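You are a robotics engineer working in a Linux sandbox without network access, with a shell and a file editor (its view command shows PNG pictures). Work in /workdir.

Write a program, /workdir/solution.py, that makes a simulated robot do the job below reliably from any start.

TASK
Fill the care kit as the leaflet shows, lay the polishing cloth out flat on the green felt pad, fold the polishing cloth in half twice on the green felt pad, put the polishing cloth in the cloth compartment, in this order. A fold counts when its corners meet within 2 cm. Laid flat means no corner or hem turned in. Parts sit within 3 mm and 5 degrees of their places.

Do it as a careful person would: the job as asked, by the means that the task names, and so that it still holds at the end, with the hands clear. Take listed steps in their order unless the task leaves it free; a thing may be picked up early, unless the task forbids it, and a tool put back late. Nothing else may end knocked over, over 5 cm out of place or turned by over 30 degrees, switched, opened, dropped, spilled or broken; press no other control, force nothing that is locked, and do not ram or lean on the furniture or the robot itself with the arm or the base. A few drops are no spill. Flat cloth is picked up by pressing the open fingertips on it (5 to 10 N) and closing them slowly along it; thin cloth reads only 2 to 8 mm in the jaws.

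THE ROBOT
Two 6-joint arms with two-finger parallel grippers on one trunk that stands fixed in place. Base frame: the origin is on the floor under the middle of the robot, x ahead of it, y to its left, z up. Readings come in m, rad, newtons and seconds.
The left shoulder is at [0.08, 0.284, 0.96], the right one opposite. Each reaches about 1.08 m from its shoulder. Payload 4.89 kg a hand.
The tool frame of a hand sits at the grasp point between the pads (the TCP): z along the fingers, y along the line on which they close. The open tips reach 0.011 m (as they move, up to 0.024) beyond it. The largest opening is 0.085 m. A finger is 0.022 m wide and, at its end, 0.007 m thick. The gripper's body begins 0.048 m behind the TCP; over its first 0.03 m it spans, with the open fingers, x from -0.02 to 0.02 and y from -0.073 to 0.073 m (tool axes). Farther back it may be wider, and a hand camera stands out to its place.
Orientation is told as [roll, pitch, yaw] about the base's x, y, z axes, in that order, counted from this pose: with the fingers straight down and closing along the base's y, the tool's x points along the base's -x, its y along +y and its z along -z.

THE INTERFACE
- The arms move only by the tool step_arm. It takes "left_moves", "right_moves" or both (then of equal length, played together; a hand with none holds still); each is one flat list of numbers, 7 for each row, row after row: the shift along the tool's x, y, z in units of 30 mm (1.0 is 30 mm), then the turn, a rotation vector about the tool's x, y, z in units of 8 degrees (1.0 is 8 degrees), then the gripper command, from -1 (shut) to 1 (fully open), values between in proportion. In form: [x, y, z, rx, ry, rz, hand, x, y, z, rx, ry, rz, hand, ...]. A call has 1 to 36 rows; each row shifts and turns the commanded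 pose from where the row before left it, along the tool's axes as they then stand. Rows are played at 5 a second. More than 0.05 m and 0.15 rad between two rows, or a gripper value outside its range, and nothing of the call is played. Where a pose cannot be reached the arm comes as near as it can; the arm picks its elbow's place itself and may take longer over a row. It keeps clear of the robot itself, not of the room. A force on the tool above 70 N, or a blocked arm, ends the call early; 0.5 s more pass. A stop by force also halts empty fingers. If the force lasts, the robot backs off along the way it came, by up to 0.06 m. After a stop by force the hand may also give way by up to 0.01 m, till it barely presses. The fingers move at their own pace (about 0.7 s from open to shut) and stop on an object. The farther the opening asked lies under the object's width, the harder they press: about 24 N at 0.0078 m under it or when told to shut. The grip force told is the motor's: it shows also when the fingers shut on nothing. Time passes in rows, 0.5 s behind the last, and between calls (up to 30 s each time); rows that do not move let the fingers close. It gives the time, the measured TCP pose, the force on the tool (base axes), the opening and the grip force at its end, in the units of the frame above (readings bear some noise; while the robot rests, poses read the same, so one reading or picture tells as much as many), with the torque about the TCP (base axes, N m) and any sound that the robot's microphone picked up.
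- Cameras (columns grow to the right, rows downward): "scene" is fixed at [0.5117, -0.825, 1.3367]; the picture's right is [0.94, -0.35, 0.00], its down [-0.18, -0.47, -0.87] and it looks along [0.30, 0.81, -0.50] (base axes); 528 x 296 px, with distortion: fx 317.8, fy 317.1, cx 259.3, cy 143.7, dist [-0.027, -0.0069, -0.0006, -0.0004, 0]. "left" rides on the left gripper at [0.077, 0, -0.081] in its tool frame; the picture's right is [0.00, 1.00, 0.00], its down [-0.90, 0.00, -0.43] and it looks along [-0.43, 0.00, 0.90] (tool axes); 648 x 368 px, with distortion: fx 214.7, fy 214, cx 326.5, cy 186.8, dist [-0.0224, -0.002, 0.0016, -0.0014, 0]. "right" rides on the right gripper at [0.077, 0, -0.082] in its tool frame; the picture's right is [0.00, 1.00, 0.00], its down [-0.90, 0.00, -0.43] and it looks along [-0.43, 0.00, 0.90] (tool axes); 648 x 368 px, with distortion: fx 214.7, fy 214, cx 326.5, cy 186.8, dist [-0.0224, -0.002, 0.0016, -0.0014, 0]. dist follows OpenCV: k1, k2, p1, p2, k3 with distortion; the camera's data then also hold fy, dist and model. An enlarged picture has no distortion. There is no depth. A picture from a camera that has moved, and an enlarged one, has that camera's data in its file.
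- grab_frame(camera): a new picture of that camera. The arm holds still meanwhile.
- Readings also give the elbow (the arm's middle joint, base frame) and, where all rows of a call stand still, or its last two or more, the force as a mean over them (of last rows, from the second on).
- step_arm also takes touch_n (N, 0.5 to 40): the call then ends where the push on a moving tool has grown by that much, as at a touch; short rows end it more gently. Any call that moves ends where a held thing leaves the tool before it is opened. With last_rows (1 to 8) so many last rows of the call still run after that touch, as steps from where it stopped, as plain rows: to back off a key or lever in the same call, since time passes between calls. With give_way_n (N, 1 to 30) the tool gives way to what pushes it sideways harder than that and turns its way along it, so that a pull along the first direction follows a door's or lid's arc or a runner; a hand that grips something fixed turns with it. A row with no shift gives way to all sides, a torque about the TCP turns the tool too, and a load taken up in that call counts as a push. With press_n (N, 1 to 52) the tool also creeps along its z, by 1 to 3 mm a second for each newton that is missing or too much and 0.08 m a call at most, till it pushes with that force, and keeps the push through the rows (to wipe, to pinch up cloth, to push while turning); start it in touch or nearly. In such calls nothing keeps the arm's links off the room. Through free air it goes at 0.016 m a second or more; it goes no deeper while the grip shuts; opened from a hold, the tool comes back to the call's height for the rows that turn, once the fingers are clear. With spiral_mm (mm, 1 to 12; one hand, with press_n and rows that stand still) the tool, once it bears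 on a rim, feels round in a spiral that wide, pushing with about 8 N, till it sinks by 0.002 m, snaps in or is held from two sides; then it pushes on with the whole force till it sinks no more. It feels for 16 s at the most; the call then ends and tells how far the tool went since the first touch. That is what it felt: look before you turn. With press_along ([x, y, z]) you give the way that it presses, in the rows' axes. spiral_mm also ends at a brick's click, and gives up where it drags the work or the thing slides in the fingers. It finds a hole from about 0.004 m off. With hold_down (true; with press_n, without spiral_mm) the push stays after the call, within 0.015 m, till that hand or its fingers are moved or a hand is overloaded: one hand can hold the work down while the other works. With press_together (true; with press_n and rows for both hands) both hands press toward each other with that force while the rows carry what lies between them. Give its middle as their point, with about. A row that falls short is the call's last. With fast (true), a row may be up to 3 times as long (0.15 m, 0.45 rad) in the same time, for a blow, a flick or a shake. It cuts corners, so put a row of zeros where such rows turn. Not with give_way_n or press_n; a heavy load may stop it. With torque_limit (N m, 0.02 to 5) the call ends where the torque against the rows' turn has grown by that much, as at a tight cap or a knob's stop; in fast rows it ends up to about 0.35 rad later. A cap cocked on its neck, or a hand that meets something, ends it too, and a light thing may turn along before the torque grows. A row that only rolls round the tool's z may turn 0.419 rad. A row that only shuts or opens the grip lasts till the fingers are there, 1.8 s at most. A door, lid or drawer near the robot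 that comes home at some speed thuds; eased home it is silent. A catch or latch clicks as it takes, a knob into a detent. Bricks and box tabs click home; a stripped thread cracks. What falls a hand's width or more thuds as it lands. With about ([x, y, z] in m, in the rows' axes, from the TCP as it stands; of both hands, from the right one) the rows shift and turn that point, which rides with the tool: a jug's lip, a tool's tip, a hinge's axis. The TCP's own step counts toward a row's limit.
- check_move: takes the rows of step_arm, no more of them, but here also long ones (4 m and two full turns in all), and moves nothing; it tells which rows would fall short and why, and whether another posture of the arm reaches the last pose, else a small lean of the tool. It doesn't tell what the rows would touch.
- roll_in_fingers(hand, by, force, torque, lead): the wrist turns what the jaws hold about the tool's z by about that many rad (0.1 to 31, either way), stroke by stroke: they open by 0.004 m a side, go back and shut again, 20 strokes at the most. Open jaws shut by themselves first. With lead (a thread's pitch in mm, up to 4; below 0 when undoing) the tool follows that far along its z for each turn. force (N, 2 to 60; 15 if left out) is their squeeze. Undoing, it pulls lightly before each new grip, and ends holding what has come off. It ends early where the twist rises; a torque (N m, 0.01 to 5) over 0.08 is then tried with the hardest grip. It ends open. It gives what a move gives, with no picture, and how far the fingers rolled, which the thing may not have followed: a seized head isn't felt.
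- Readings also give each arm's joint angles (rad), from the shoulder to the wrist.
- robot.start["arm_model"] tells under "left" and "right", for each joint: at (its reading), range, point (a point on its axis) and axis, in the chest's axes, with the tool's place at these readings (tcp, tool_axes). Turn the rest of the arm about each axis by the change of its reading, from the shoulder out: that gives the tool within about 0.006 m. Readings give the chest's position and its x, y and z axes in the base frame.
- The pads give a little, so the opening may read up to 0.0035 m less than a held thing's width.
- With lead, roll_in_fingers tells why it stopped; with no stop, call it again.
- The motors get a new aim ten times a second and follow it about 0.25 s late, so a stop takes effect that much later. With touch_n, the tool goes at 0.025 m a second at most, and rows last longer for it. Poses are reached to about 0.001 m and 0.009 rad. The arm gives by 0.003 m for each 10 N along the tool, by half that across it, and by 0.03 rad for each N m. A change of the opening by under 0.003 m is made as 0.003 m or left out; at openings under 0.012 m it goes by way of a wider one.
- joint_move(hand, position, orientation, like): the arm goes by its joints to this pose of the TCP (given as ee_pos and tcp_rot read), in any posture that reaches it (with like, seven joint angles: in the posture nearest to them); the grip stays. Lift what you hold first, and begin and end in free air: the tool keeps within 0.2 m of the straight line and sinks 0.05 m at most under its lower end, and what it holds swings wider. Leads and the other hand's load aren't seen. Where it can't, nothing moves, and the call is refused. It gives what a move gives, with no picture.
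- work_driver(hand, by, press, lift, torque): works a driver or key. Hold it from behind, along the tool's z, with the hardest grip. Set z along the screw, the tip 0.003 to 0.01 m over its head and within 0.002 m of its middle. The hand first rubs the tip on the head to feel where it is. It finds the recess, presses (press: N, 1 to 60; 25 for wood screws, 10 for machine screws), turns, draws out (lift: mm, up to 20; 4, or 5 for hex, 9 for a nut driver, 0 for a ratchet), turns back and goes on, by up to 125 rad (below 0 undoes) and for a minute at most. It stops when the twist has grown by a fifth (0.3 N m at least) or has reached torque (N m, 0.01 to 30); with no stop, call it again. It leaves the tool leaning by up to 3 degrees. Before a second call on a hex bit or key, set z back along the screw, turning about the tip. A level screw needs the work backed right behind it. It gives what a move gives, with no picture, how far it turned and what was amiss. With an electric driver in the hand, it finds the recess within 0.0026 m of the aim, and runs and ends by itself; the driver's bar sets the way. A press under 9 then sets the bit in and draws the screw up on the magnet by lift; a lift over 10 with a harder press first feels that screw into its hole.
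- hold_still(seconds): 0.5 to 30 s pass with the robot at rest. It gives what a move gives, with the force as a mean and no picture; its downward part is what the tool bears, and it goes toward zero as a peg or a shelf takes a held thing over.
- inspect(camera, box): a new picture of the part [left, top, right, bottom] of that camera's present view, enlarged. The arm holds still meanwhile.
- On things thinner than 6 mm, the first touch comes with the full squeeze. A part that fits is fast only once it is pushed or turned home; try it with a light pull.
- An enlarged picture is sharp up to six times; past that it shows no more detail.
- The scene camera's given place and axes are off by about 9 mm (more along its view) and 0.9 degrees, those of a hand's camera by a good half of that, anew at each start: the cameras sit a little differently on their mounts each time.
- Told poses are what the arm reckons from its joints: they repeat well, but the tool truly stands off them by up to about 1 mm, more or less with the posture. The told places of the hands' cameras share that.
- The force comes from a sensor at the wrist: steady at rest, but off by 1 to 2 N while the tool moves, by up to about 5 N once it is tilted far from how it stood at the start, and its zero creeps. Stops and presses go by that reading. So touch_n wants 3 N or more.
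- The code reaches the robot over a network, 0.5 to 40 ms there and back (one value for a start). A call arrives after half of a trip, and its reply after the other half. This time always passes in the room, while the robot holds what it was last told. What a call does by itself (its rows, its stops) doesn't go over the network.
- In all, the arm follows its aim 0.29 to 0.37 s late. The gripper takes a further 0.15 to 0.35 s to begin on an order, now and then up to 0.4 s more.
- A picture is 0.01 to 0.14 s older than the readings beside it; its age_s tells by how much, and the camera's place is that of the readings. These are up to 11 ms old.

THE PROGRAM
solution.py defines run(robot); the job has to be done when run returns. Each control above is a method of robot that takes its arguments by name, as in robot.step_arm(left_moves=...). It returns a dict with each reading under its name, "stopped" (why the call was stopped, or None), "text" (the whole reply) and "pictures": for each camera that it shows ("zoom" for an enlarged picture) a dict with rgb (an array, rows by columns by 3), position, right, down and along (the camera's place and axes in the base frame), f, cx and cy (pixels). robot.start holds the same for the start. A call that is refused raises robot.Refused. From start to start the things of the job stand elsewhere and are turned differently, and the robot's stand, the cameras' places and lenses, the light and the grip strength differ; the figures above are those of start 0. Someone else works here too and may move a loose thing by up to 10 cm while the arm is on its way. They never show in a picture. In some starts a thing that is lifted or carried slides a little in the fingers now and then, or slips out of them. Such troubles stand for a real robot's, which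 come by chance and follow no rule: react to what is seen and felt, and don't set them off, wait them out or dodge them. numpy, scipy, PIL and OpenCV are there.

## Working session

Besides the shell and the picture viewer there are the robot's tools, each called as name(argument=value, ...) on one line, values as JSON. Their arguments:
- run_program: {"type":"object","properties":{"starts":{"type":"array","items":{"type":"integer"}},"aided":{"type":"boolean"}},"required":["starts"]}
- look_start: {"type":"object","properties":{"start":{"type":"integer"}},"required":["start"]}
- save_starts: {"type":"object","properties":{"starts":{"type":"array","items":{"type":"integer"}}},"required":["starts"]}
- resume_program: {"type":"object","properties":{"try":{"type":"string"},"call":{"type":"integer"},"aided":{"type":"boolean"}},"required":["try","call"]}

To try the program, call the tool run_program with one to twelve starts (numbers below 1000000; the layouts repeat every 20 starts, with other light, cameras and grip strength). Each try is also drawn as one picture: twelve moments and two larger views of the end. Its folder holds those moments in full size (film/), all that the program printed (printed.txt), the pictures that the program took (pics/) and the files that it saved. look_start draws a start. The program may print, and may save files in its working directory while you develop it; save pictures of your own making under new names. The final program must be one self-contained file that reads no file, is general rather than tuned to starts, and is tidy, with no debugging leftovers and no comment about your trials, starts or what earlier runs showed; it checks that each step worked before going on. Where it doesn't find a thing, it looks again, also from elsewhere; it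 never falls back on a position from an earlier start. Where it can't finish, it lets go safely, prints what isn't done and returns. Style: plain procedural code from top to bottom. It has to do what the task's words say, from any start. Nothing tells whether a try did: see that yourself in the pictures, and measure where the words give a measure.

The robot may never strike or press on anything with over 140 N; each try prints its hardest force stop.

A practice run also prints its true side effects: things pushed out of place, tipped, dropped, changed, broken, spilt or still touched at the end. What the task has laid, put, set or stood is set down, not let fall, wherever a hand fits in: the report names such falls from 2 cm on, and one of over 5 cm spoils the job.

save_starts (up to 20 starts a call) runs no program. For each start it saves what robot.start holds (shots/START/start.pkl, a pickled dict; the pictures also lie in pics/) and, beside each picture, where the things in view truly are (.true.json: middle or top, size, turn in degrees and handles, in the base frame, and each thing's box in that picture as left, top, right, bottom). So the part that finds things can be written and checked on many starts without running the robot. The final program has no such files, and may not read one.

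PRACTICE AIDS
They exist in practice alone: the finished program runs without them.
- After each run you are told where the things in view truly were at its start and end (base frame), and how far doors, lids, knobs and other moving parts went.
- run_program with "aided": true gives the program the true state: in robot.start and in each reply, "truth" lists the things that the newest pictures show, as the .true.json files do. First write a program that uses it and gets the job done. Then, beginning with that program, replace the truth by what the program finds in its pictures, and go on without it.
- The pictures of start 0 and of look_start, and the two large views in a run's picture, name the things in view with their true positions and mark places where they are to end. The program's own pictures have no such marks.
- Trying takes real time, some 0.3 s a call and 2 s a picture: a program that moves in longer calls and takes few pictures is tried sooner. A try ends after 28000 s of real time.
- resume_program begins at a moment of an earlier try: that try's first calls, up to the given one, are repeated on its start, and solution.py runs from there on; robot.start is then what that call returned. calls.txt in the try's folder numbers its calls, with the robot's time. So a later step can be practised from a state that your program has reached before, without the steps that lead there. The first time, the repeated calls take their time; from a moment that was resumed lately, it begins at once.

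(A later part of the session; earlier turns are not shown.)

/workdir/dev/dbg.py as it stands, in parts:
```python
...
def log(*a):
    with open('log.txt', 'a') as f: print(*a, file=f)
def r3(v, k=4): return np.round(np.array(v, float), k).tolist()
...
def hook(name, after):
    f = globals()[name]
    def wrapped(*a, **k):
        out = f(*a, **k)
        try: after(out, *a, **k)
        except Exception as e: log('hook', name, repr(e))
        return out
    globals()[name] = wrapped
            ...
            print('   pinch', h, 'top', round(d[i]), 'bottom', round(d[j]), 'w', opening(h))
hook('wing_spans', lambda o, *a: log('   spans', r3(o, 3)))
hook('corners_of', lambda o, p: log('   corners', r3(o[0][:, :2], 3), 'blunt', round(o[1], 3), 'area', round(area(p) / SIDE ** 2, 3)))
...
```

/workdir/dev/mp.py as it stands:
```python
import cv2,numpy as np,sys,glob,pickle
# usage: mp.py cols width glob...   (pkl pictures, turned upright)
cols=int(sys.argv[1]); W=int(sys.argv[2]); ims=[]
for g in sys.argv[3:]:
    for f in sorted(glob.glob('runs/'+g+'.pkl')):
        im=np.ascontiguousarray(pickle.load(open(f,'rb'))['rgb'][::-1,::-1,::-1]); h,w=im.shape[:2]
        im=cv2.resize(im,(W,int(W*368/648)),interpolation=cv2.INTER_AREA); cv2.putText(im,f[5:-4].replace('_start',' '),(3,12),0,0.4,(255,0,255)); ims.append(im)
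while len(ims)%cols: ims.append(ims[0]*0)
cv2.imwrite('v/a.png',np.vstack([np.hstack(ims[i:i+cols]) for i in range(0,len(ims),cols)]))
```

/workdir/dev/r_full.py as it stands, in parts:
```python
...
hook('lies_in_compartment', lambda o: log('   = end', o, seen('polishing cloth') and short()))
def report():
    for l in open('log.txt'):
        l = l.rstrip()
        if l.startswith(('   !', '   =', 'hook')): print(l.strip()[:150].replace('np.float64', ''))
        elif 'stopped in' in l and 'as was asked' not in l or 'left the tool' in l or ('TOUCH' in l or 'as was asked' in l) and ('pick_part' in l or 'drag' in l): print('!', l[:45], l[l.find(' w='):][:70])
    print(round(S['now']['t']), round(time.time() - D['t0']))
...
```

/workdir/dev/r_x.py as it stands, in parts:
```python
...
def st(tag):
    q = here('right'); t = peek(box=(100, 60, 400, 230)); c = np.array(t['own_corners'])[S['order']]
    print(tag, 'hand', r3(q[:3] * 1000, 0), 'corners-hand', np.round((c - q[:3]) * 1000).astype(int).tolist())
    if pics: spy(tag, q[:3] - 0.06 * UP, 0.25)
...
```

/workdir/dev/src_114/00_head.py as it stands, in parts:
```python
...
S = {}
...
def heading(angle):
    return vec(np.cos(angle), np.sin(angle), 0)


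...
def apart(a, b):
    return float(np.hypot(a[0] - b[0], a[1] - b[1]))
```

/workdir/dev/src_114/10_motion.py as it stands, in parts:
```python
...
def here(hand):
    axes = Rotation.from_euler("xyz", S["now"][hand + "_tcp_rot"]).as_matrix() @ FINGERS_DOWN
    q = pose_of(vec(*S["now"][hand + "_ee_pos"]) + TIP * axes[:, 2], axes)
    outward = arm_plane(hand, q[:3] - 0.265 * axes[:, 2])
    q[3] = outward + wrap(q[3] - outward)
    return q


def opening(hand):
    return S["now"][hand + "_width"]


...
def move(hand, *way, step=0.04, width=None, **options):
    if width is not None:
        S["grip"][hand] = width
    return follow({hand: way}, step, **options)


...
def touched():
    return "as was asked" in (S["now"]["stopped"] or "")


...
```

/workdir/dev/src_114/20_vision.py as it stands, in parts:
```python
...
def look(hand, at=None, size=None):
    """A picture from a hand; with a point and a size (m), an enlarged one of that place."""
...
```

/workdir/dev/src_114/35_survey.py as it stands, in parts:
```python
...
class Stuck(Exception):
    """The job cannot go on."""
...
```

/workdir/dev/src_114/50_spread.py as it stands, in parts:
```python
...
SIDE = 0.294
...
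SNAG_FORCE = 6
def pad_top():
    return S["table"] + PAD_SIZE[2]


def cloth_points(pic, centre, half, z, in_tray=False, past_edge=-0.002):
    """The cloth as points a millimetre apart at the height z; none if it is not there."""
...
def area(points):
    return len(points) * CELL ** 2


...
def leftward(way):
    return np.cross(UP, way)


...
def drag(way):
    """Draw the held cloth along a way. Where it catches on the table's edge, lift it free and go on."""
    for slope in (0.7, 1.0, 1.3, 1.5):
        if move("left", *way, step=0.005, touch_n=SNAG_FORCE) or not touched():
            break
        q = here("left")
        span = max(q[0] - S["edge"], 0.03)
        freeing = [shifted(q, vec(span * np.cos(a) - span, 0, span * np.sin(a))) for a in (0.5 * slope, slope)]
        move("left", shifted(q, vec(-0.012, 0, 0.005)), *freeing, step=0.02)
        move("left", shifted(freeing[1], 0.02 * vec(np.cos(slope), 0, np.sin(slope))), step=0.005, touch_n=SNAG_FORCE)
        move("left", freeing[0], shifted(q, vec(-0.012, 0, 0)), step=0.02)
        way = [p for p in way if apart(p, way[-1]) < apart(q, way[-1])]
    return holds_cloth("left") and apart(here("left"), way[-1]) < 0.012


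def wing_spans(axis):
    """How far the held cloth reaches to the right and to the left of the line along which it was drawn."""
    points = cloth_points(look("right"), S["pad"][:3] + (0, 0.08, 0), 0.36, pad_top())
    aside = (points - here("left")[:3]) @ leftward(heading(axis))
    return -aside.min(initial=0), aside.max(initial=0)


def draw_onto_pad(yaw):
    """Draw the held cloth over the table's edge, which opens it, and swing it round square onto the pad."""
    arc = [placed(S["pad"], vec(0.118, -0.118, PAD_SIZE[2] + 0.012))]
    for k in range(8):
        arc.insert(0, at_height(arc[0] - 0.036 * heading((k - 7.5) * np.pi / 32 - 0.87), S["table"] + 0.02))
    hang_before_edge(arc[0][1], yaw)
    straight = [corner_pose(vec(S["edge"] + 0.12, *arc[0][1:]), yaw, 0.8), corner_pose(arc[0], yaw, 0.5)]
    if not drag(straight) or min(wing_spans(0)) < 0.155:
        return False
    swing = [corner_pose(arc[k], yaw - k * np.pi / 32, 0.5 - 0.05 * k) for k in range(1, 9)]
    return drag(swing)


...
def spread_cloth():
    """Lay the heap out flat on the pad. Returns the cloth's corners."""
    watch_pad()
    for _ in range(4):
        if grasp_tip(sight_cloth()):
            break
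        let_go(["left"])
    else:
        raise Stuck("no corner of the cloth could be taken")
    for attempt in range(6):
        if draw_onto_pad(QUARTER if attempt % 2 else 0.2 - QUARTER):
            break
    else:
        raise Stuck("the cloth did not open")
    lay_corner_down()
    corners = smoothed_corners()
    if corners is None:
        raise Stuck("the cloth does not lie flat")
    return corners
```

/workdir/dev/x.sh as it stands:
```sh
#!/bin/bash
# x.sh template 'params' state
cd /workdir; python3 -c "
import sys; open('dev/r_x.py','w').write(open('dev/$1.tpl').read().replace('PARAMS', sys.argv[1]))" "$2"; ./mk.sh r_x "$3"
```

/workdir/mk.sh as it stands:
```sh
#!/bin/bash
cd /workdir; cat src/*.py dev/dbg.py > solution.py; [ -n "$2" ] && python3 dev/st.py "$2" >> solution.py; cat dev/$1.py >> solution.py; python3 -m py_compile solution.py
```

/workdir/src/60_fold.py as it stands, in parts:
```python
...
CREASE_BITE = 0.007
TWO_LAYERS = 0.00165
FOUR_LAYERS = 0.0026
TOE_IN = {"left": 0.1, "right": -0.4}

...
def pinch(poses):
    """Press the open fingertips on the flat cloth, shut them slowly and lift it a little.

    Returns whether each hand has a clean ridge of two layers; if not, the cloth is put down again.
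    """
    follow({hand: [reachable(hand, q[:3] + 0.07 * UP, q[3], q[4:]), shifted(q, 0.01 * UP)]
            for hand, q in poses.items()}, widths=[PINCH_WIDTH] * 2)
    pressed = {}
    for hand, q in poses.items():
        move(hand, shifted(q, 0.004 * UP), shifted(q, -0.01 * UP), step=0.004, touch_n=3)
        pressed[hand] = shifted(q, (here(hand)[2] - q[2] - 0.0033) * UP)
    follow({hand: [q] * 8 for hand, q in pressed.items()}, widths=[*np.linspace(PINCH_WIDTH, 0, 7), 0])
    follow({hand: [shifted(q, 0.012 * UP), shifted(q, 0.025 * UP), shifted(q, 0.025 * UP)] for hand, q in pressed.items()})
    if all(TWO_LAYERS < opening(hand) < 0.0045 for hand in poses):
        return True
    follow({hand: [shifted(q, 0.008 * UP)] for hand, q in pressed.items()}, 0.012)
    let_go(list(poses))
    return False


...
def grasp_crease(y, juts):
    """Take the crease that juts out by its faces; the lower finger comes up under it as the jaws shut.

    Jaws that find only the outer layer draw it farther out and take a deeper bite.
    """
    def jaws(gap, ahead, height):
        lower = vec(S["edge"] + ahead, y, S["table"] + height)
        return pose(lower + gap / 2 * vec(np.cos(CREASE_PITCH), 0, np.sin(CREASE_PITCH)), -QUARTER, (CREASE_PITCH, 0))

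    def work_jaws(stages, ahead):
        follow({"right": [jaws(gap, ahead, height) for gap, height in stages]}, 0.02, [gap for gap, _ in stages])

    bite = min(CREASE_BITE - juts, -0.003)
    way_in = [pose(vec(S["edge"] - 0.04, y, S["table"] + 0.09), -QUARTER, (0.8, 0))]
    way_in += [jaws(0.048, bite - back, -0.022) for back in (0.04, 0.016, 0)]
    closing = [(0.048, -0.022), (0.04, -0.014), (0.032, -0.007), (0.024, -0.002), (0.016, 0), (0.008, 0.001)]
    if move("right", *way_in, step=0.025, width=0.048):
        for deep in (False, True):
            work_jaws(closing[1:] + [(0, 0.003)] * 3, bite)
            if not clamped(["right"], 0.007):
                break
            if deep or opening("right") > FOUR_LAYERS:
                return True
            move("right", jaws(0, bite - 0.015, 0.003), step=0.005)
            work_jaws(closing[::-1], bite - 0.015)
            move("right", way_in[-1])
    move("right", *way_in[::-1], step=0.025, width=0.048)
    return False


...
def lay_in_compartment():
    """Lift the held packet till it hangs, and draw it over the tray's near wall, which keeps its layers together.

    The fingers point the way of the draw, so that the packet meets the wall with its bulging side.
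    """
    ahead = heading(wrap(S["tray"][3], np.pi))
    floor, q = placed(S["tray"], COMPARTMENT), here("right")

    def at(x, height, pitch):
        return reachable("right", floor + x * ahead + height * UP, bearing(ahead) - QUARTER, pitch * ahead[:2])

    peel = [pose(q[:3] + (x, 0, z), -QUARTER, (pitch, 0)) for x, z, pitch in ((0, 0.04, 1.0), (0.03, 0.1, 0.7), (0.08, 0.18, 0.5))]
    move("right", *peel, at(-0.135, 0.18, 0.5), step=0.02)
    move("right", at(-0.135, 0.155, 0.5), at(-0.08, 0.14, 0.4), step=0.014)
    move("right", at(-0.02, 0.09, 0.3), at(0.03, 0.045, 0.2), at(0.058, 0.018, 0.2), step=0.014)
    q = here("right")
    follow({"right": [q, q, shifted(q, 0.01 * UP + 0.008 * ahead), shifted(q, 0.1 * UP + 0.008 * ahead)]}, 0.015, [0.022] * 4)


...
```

resume_program(try="runs/117_start344", call=216, aided=true)

```text
start 344: the program ran to its end; ended at 440 s after 16 calls; force stops 0; side effects: none; picture: runs/118_start344/film.png
truly, at the start (base frame, m): cork block middle [0.689, -0.104, 0.755], turned -93.0 degrees; wax tin middle [0.712, -0.344, 0.756], turned 77.0 degrees; wax brush middle [0.627, -0.329, 0.77], turned -93.0 degrees; oil bottle middle [0.614, -0.265, 0.786], turned -2.0 degrees; yellow wax stick middle [0.714, -0.506, 0.771], turned -4.0 degrees; red wax stick middle [0.717, -0.261, 0.771], turned 30.0 degrees; black wax stick middle [0.898, -0.5, 0.771], turned -16.0 degrees; polishing cloth middle [0.872, 0.438, 0.757], its own corners [[0.802, 0.449, 0.741], [0.786, 0.383, 0.749], [0.955, 0.456, 0.741], [0.882, 0.538, 0.741]], 25% lying open; green felt pad top [0.795, 0.115, 0.743], turned -90.0 degrees; cloth compartment top [0.862, -0.2, 0.746], turned -90.0 degrees; care kit tray middle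 [0.862, -0.27, 0.757], turned -90.0 degrees
truly, at the end (base frame, m): cork block middle [0.833, -0.337, 0.761], turned -90.0 degrees; wax tin middle [0.921, -0.338, 0.762], turned 76.0 degrees; wax brush middle [0.922, -0.403, 0.776], turned -89.0 degrees; oil bottle middle [0.865, -0.402, 0.792], turned 146.0 degrees; yellow wax stick middle [0.785, -0.381, 0.777], turned -4.0 degrees; red wax stick middle [0.784, -0.418, 0.777], turned 29.0 degrees; black wax stick middle [0.819, -0.399, 0.777], turned -16.0 degrees; polishing cloth middle [0.868, -0.198, 0.75], its own corners [[0.787, -0.129, 0.747], [0.79, -0.132, 0.75], [0.831, -0.113, 0.747], [0.789, -0.146, 0.747]], 28% lying open; green felt pad top [0.795, 0.115, 0.743], turned -90.0 degrees; cloth compartment top [0.863, -0.198, 0.746], turned -90.0 degrees; care kit tray middle [0.862, -0.268, 0.757], turned -90.0 degrees; leaflet middle [1.121, -0.298, 0.873], turned -79.0 degrees
w 0.0036
hang hand [729.0, -197.0, 923.0] corners-hand [[5, 68, -138], [3, 59, -139], [32, 49, -129], [-11, 62, -136]]
low hand [728.0, -196.0, 900.0] corners-hand [[5, 68, -139], [4, 58, -139], [33, 49, -126], [-12, 62, -137]]
wall hand [784.0, -197.0, 886.0] corners-hand [[-25, 69, -136], [-26, 55, -137], [18, 50, -133], [-33, 66, -131]]
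over hand [844.0, -196.0, 835.0] corners-hand [[-98, 66, -86], [-98, 49, -84], [-32, 54, -88], [-102, 64, -80]]
True [[-3, 3, -3], [-42, -33, 0], [22, 1, -2], 'max', 53]
```

```bash
cd /workdir; python3 dev/mp.py 2 700 '118_start344/*spy*'
```

```text
(no output)
```

View /workdir/v/a.png

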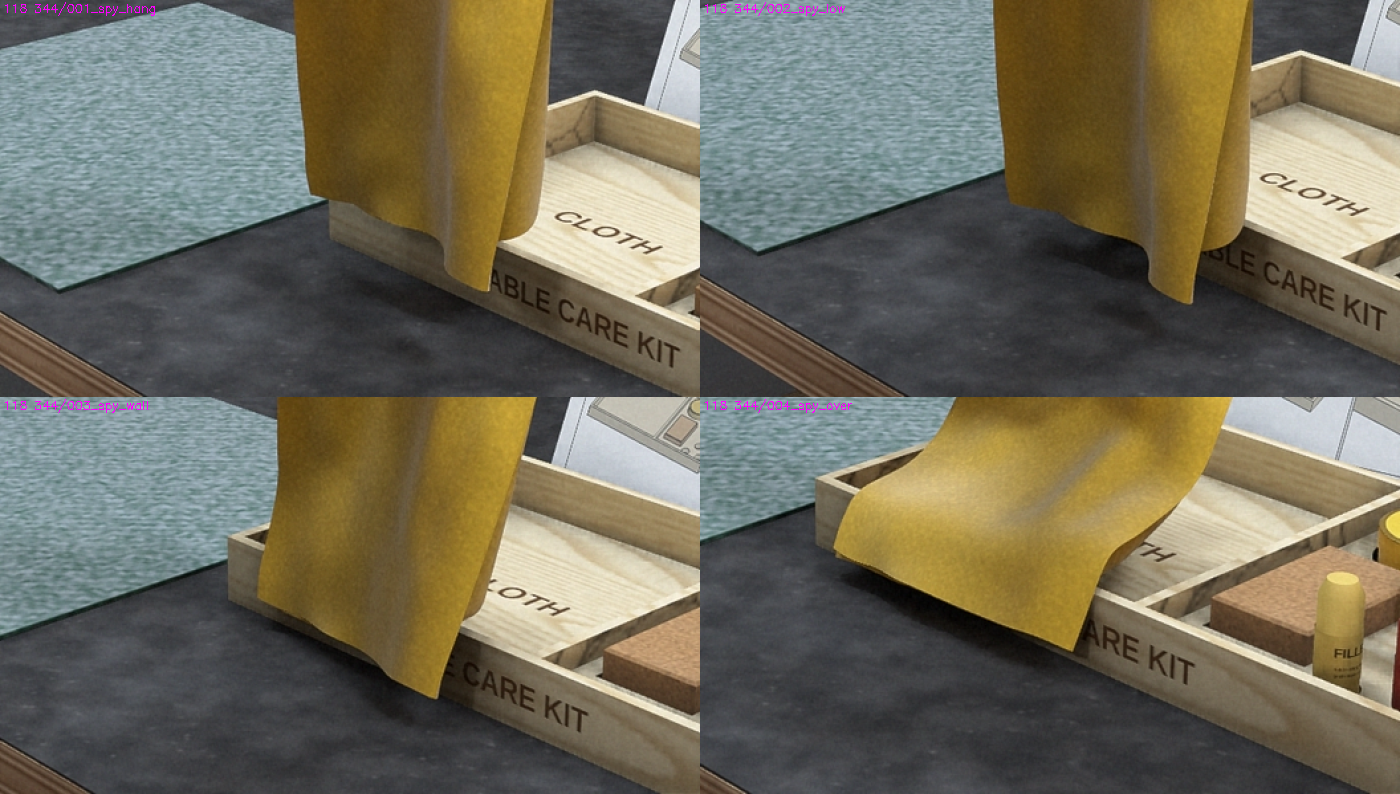

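```bash
cd /workdir; dev/x.sh x23 'dict(X0=-0.18,pics=False)' '117_start344/packet.state:216 117_start352/packet.state:186 117_start353/packet.state:190'
```

```text
[(420.2, 0.79, 0.12), (368.3, 0.8, 0.12), (366.4, 0.79, 0.11)]
```

resume_program(try="runs/117_start344", call=216, aided=true)

```text
start 344: the program ran to its end; ended at 441 s after 12 calls; force stops 0; side effects: none; picture: runs/119_start344/film.png
truly, at the start (base frame, m): cork block middle [0.689, -0.104, 0.755], turned -93.0 degrees; wax tin middle [0.712, -0.344, 0.756], turned 77.0 degrees; wax brush middle [0.627, -0.329, 0.77], turned -93.0 degrees; oil bottle middle [0.614, -0.265, 0.786], turned -2.0 degrees; yellow wax stick middle [0.714, -0.506, 0.771], turned -4.0 degrees; red wax stick middle [0.717, -0.261, 0.771], turned 30.0 degrees; black wax stick middle [0.898, -0.5, 0.771], turned -16.0 degrees; polishing cloth middle [0.872, 0.438, 0.757], its own corners [[0.802, 0.449, 0.741], [0.786, 0.383, 0.749], [0.955, 0.456, 0.741], [0.882, 0.538, 0.741]], 25% lying open; green felt pad top [0.795, 0.115, 0.743], turned -90.0 degrees; cloth compartment top [0.862, -0.2, 0.746], turned -90.0 degrees; care kit tray middle [0.862, -0.27, 0.757], turned -90.0 degrees
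truly, at the end (base frame, m): cork block middle [0.833, -0.337, 0.761], turned -90.0 degrees; wax tin middle [0.921, -0.338, 0.762], turned 76.0 degrees; wax brush middle [0.922, -0.403, 0.776], turned -89.0 degrees; oil bottle middle [0.865, -0.402, 0.792], turned 146.0 degrees; yellow wax stick middle [0.785, -0.381, 0.777], turned -4.0 degrees; red wax stick middle [0.784, -0.418, 0.777], turned 29.0 degrees; black wax stick middle [0.819, -0.399, 0.777], turned -16.0 degrees; polishing cloth middle [0.867, -0.199, 0.754], its own corners [[0.787, -0.131, 0.747], [0.789, -0.133, 0.749], [0.811, -0.142, 0.747], [0.79, -0.148, 0.747]], 26% lying open; green felt pad top [0.795, 0.115, 0.743], turned -90.0 degrees; cloth compartment top [0.863, -0.198, 0.746], turned -90.0 degrees; care kit tray middle [0.862, -0.268, 0.757], turned -90.0 degrees; leaflet middle [1.121, -0.298, 0.873], turned -79.0 degrees
w 0.0036
hang hand [685.0, -196.0, 923.0] corners-hand [[5, 68, -138], [3, 59, -139], [31, 49, -130], [-12, 63, -136]]
low hand [683.0, -196.0, 900.0] corners-hand [[8, 69, -138], [6, 59, -138], [35, 49, -129], [-8, 63, -136]]
wall hand [784.0, -196.0, 886.0] corners-hand [[-24, 67, -137], [-26, 54, -137], [16, 49, -133], [-33, 64, -132]]
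over hand [843.0, -198.0, 835.0] corners-hand [[-97, 69, -87], [-97, 52, -85], [-40, 58, -88], [-101, 66, -81]]
True [[-2, 2, -2], [-21, -6, 0], [12, -13, -1], 'max', 26]
```

resume_program(try="runs/117_start352", call=186, aided=true)

```text
start 352: the program ran to its end; ended at 389 s after 12 calls; force stops 0; side effects: none; picture: runs/120_start352/film.png
truly, at the start (base frame, m): cork block middle [0.693, -0.183, 0.755], turned -90.0 degrees; wax tin middle [0.608, -0.107, 0.756], turned 171.0 degrees; wax brush middle [0.687, -0.263, 0.77], turned -115.0 degrees; oil bottle middle [0.705, -0.106, 0.786], turned -70.0 degrees; yellow wax stick middle [0.617, -0.214, 0.771], turned -132.0 degrees; red wax stick middle [0.688, -0.433, 0.771], turned 63.0 degrees; black wax stick middle [0.63, -0.259, 0.771], turned 6.0 degrees; polishing cloth middle [0.754, 0.422, 0.755], its own corners [[0.666, 0.444, 0.741], [0.669, 0.364, 0.75], [0.848, 0.44, 0.741], [0.768, 0.529, 0.741]], 28% lying open; green felt pad top [0.795, 0.115, 0.743], turned -90.0 degrees; cloth compartment top [0.862, -0.2, 0.746], turned -90.0 degrees; care kit tray middle [0.862, -0.27, 0.757], turned -90.0 degrees
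truly, at the end (base frame, m): cork block middle [0.832, -0.339, 0.761], turned -90.0 degrees; wax tin middle [0.921, -0.339, 0.762], turned 172.0 degrees; wax brush middle [0.922, -0.405, 0.776], turned -115.0 degrees; oil bottle middle [0.865, -0.405, 0.792], turned -70.0 degrees; yellow wax stick middle [0.786, -0.382, 0.777], turned -107.0 degrees; red wax stick middle [0.786, -0.42, 0.777], turned 63.0 degrees; black wax stick middle [0.82, -0.402, 0.777], turned 6.0 degrees; polishing cloth middle [0.867, -0.205, 0.755], its own corners [[0.789, -0.14, 0.747], [0.792, -0.14, 0.749], [0.844, -0.159, 0.752], [0.789, -0.152, 0.747]], 25% lying open; green felt pad top [0.795, 0.115, 0.743], turned -90.0 degrees; cloth compartment top [0.862, -0.2, 0.746], turned -90.0 degrees; care kit tray middle [0.862, -0.27, 0.757], turned -90.0 degrees; leaflet middle [1.152, -0.268, 0.873], turned -86.0 degrees
w 0.0035
hang hand [684.0, -201.0, 923.0] corners-hand [[6, 54, -149], [8, 48, -148], [42, 45, -129], [-4, 50, -143]]
low hand [681.0, -201.0, 901.0] corners-hand [[8, 54, -149], [9, 47, -148], [42, 43, -130], [-2, 50, -143]]
wall hand [782.0, -200.0, 885.0] corners-hand [[-22, 54, -144], [-23, 46, -144], [35, 38, -134], [-29, 55, -137]]
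over hand [841.0, -200.0, 836.0] corners-hand [[-99, 56, -91], [-97, 44, -91], [-4, 45, -89], [-102, 57, -82]]
True [[-3, 0, -2], [-55, 7, -5], [26, -16, 2], 'max', 58]
```

```bash
cd /workdir; python3 - <<'E'
s=open('dev/x23.tpl').read()
a=s.index('    move("right", *peel'); b=s.index('    q = here("right")\n    follow')
s=s[:a]+'''    move("right", *peel, at(*WAY[0]), step=0.02); st('hang')
    for w in WAY[1:]:
        move("right", at(*w), step=0.014); st(str(w))
'''+s[b:]
open('dev/x23.tpl','w').write(s)
E
dev/x.sh x23 'dict(WAY=[(-0.17,0.18,0.5),(-0.17,0.15,0.5),(-0.135,0.138,0.5),(-0.08,0.12,0.4),(-0.02,0.085,0.3),(0.03,0.045,0.2),(0.058,0.018,0.2)],pics=True)' '117_start344/packet.state:216 117_start352/packet.state:186 117_start353/packet.state:190'
```

```text
[(420.2, 0.79, 0.12), (368.3, 0.8, 0.12), (366.4, 0.79, 0.11)]
```

resume_program(try="runs/117_start352", call=186, aided=true)

```text
start 352: the program ran to its end; ended at 389 s after 24 calls; force stops 0; side effects: none; picture: runs/121_start352/film.png
truly, at the start (base frame, m): cork block middle [0.693, -0.183, 0.755], turned -90.0 degrees; wax tin middle [0.608, -0.107, 0.756], turned 171.0 degrees; wax brush middle [0.687, -0.263, 0.77], turned -115.0 degrees; oil bottle middle [0.705, -0.106, 0.786], turned -70.0 degrees; yellow wax stick middle [0.617, -0.214, 0.771], turned -132.0 degrees; red wax stick middle [0.688, -0.433, 0.771], turned 63.0 degrees; black wax stick middle [0.63, -0.259, 0.771], turned 6.0 degrees; polishing cloth middle [0.754, 0.422, 0.755], its own corners [[0.666, 0.444, 0.741], [0.669, 0.364, 0.75], [0.848, 0.44, 0.741], [0.768, 0.529, 0.741]], 28% lying open; green felt pad top [0.795, 0.115, 0.743], turned -90.0 degrees; cloth compartment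 top [0.862, -0.2, 0.746], turned -90.0 degrees; care kit tray middle [0.862, -0.27, 0.757], turned -90.0 degrees
truly, at the end (base frame, m): cork block middle [0.832, -0.339, 0.761], turned -90.0 degrees; wax tin middle [0.921, -0.339, 0.762], turned 172.0 degrees; wax brush middle [0.922, -0.405, 0.776], turned -115.0 degrees; oil bottle middle [0.865, -0.405, 0.792], turned -70.0 degrees; yellow wax stick middle [0.786, -0.382, 0.777], turned -107.0 degrees; red wax stick middle [0.786, -0.42, 0.777], turned 63.0 degrees; black wax stick middle [0.82, -0.402, 0.777], turned 6.0 degrees; polishing cloth middle [0.865, -0.206, 0.752], its own corners [[0.781, -0.146, 0.747], [0.785, -0.148, 0.75], [0.805, -0.148, 0.747], [0.784, -0.152, 0.747]], 26% lying open; green felt pad top [0.795, 0.115, 0.743], turned -90.0 degrees; cloth compartment top [0.862, -0.2, 0.746], turned -90.0 degrees; care kit tray middle [0.862, -0.27, 0.757], turned -90.0 degrees; leaflet middle [1.152, -0.268, 0.873], turned -86.0 degrees
w 0.0035
hang hand [694.0, -201.0, 923.0] corners-hand [[5, 54, -148], [7, 48, -148], [42, 45, -129], [-5, 50, -143]]
(-0.17, 0.15, 0.5) hand [691.0, -201.0, 895.0] corners-hand [[9, 53, -148], [11, 47, -148], [43, 43, -129], [0, 50, -143]]
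(-0.135, 0.138, 0.5) hand [726.0, -200.0, 883.0] corners-hand [[-10, 54, -142], [-2, 49, -142], [33, 49, -128], [-20, 48, -141]]
(-0.08, 0.12, 0.4) hand [781.0, -200.0, 865.0] corners-hand [[-67, 54, -124], [-58, 48, -124], [-38, 54, -110], [-67, 51, -123]]
(-0.02, 0.085, 0.3) hand [842.0, -200.0, 830.0] corners-hand [[-101, 62, -83], [-100, 57, -83], [-84, 61, -56], [-103, 60, -78]]
(0.03, 0.045, 0.2) hand [891.0, -200.0, 791.0] corners-hand [[-124, 58, -32], [-124, 52, -38], [-102, 55, -44], [-121, 56, -32]]
(0.058, 0.018, 0.2) hand [919.0, -199.0, 762.0] corners-hand [[-137, 53, -15], [-135, 47, -15], [-114, 51, -15], [-134, 51, -12]]
True [[-4, 2, -3], [-21, -4, 0], [12, -3, -2], 'max', 24]
```

```bash
cd /workdir; python3 dev/mp.py 3 520 '121_start352/*spy*'
```

```text
(no output)
```

View /workdir/v/a.png

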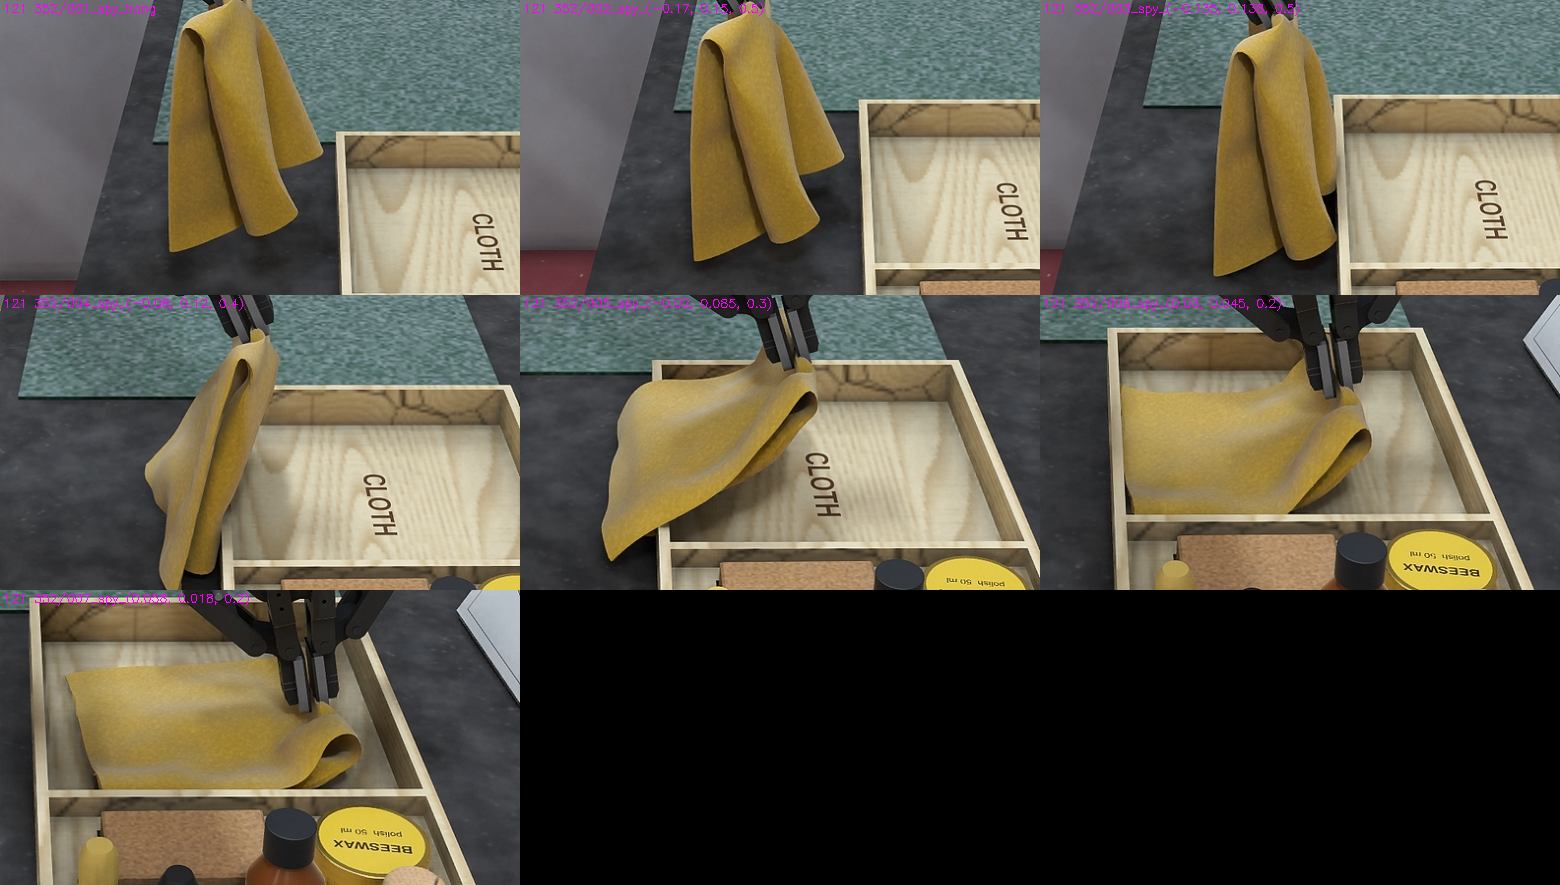

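```bash
cd /workdir
python3 - <<'E'
p='src/60_fold.py'; s=open(p).read()
s=s.replace('''TWO_LAYERS = 0.00165
FOUR_LAYERS = 0.0026
''','')
s=s.replace('''    if all(TWO_LAYERS < opening(hand) < 0.0045 for hand in poses):
        return True''','''    if all(S["one layer"] + 0.00015 < opening(hand) < 0.0045 for hand in poses):
        S["two layers"] = min(opening(hand) for hand in poses)
        return True''')
s=s.replace('opening("right") > FOUR_LAYERS','opening("right") > S["two layers"] + 0.00055')
s=s.replace('''    move("right", *peel, at(-0.135, 0.18, 0.5), step=0.02)
    move("right", at(-0.135, 0.155, 0.5), at(-0.08, 0.14, 0.4), step=0.014)
    move("right", at(-0.02, 0.09, 0.3), at(0.03, 0.045, 0.2), at(0.058, 0.018, 0.2), step=0.014)
''','''    move("right", *peel, at(-0.17, 0.18, 0.5), step=0.02)
    move("right", at(-0.17, 0.15, 0.5), at(-0.135, 0.138, 0.5), at(-0.08, 0.12, 0.4), step=0.014)
    move("right", at(-0.02, 0.085, 0.3), at(0.03, 0.045, 0.2), at(0.058, 0.018, 0.2), step=0.014)
''')
open(p,'w').write(s)
p='src/50_spread.py'; s=open(p).read()
s=s.replace('''        if move("left", *way, step=0.005, touch_n=SNAG_FORCE) or not touched():
            break
        q = here("left")
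''','''        move("left", *way, step=0.005, touch_n=SNAG_FORCE)
        q = here("left")
        if not touched() or apart(q, way[-1]) < 0.012:
            break
''')
s=s.replace('''def wing_spans(axis):
    """How far the held cloth reaches to the right and to the left of the line along which it was drawn."""
    points = cloth_points(look("right"), S["pad"][:3] + (0, 0.08, 0), 0.36, pad_top())
    aside = (points - here("left")[:3]) @ leftward(heading(axis))
    return -aside.min(initial=0), aside.max(initial=0)
''','''def drawn_cloth():
    """The cloth that the left hand draws along, as points about that hand."""
    return cloth_points(look("right"), S["pad"][:3] + (0, 0.08, 0), 0.36, pad_top()) - here("left")[:3]
''')
s=s.replace('''    if not drag(straight) or min(wing_spans(0)) < 0.155:
        return False
''','''    if not drag(straight):
        return False
    wings = drawn_cloth()[:, 1]
    if min(-wings.min(initial=0), wings.max(initial=0)) < 0.155:
        return False
''')
s=s.replace('''    return drag(swing)
''','''    return drag(swing) and area(drawn_cloth()) > 0.6 * SIDE ** 2
''')
s=s.replace('''        raise Stuck("the cloth did not open")
''','''        raise Stuck("the cloth did not open")
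    S["one layer"] = min(opening("left"), 0.0015)
''')
open(p,'w').write(s)
p='dev/dbg.py'; s=open(p).read()
s=s.replace("hook('wing_spans', lambda o, *a: log('   spans', r3(o, 3)))","hook('drawn_cloth', lambda o, *a: log('   drawn', r3([o[:, 1].min(), o[:, 1].max(), area(o) / SIDE ** 2], 3)))")
open(p,'w').write(s)
p='dev/r_full.py'; s=open(p).read()
s=s.replace("def report():","""def _ironed(o, hand, *way, **k):
    if k.get('press_n') and len(way) == 2: look('right', here('right')[:3], 0.16)
hook('move', _ironed)
def report():""")
s=s.replace("""        if l.startswith(('   !', '   =', 'hook')): print(l.strip()[:150].replace('np.float64', ''))""","""        if l.startswith(('   !', 'hook', '   = kit', '   = end')) or l.startswith('   =') and 'False' in l: print(l.strip()[:150].replace('np.float64', ''))""")
open(p,'w').write(s)
E
./mk.sh r_full
```

```text
(no output)
```

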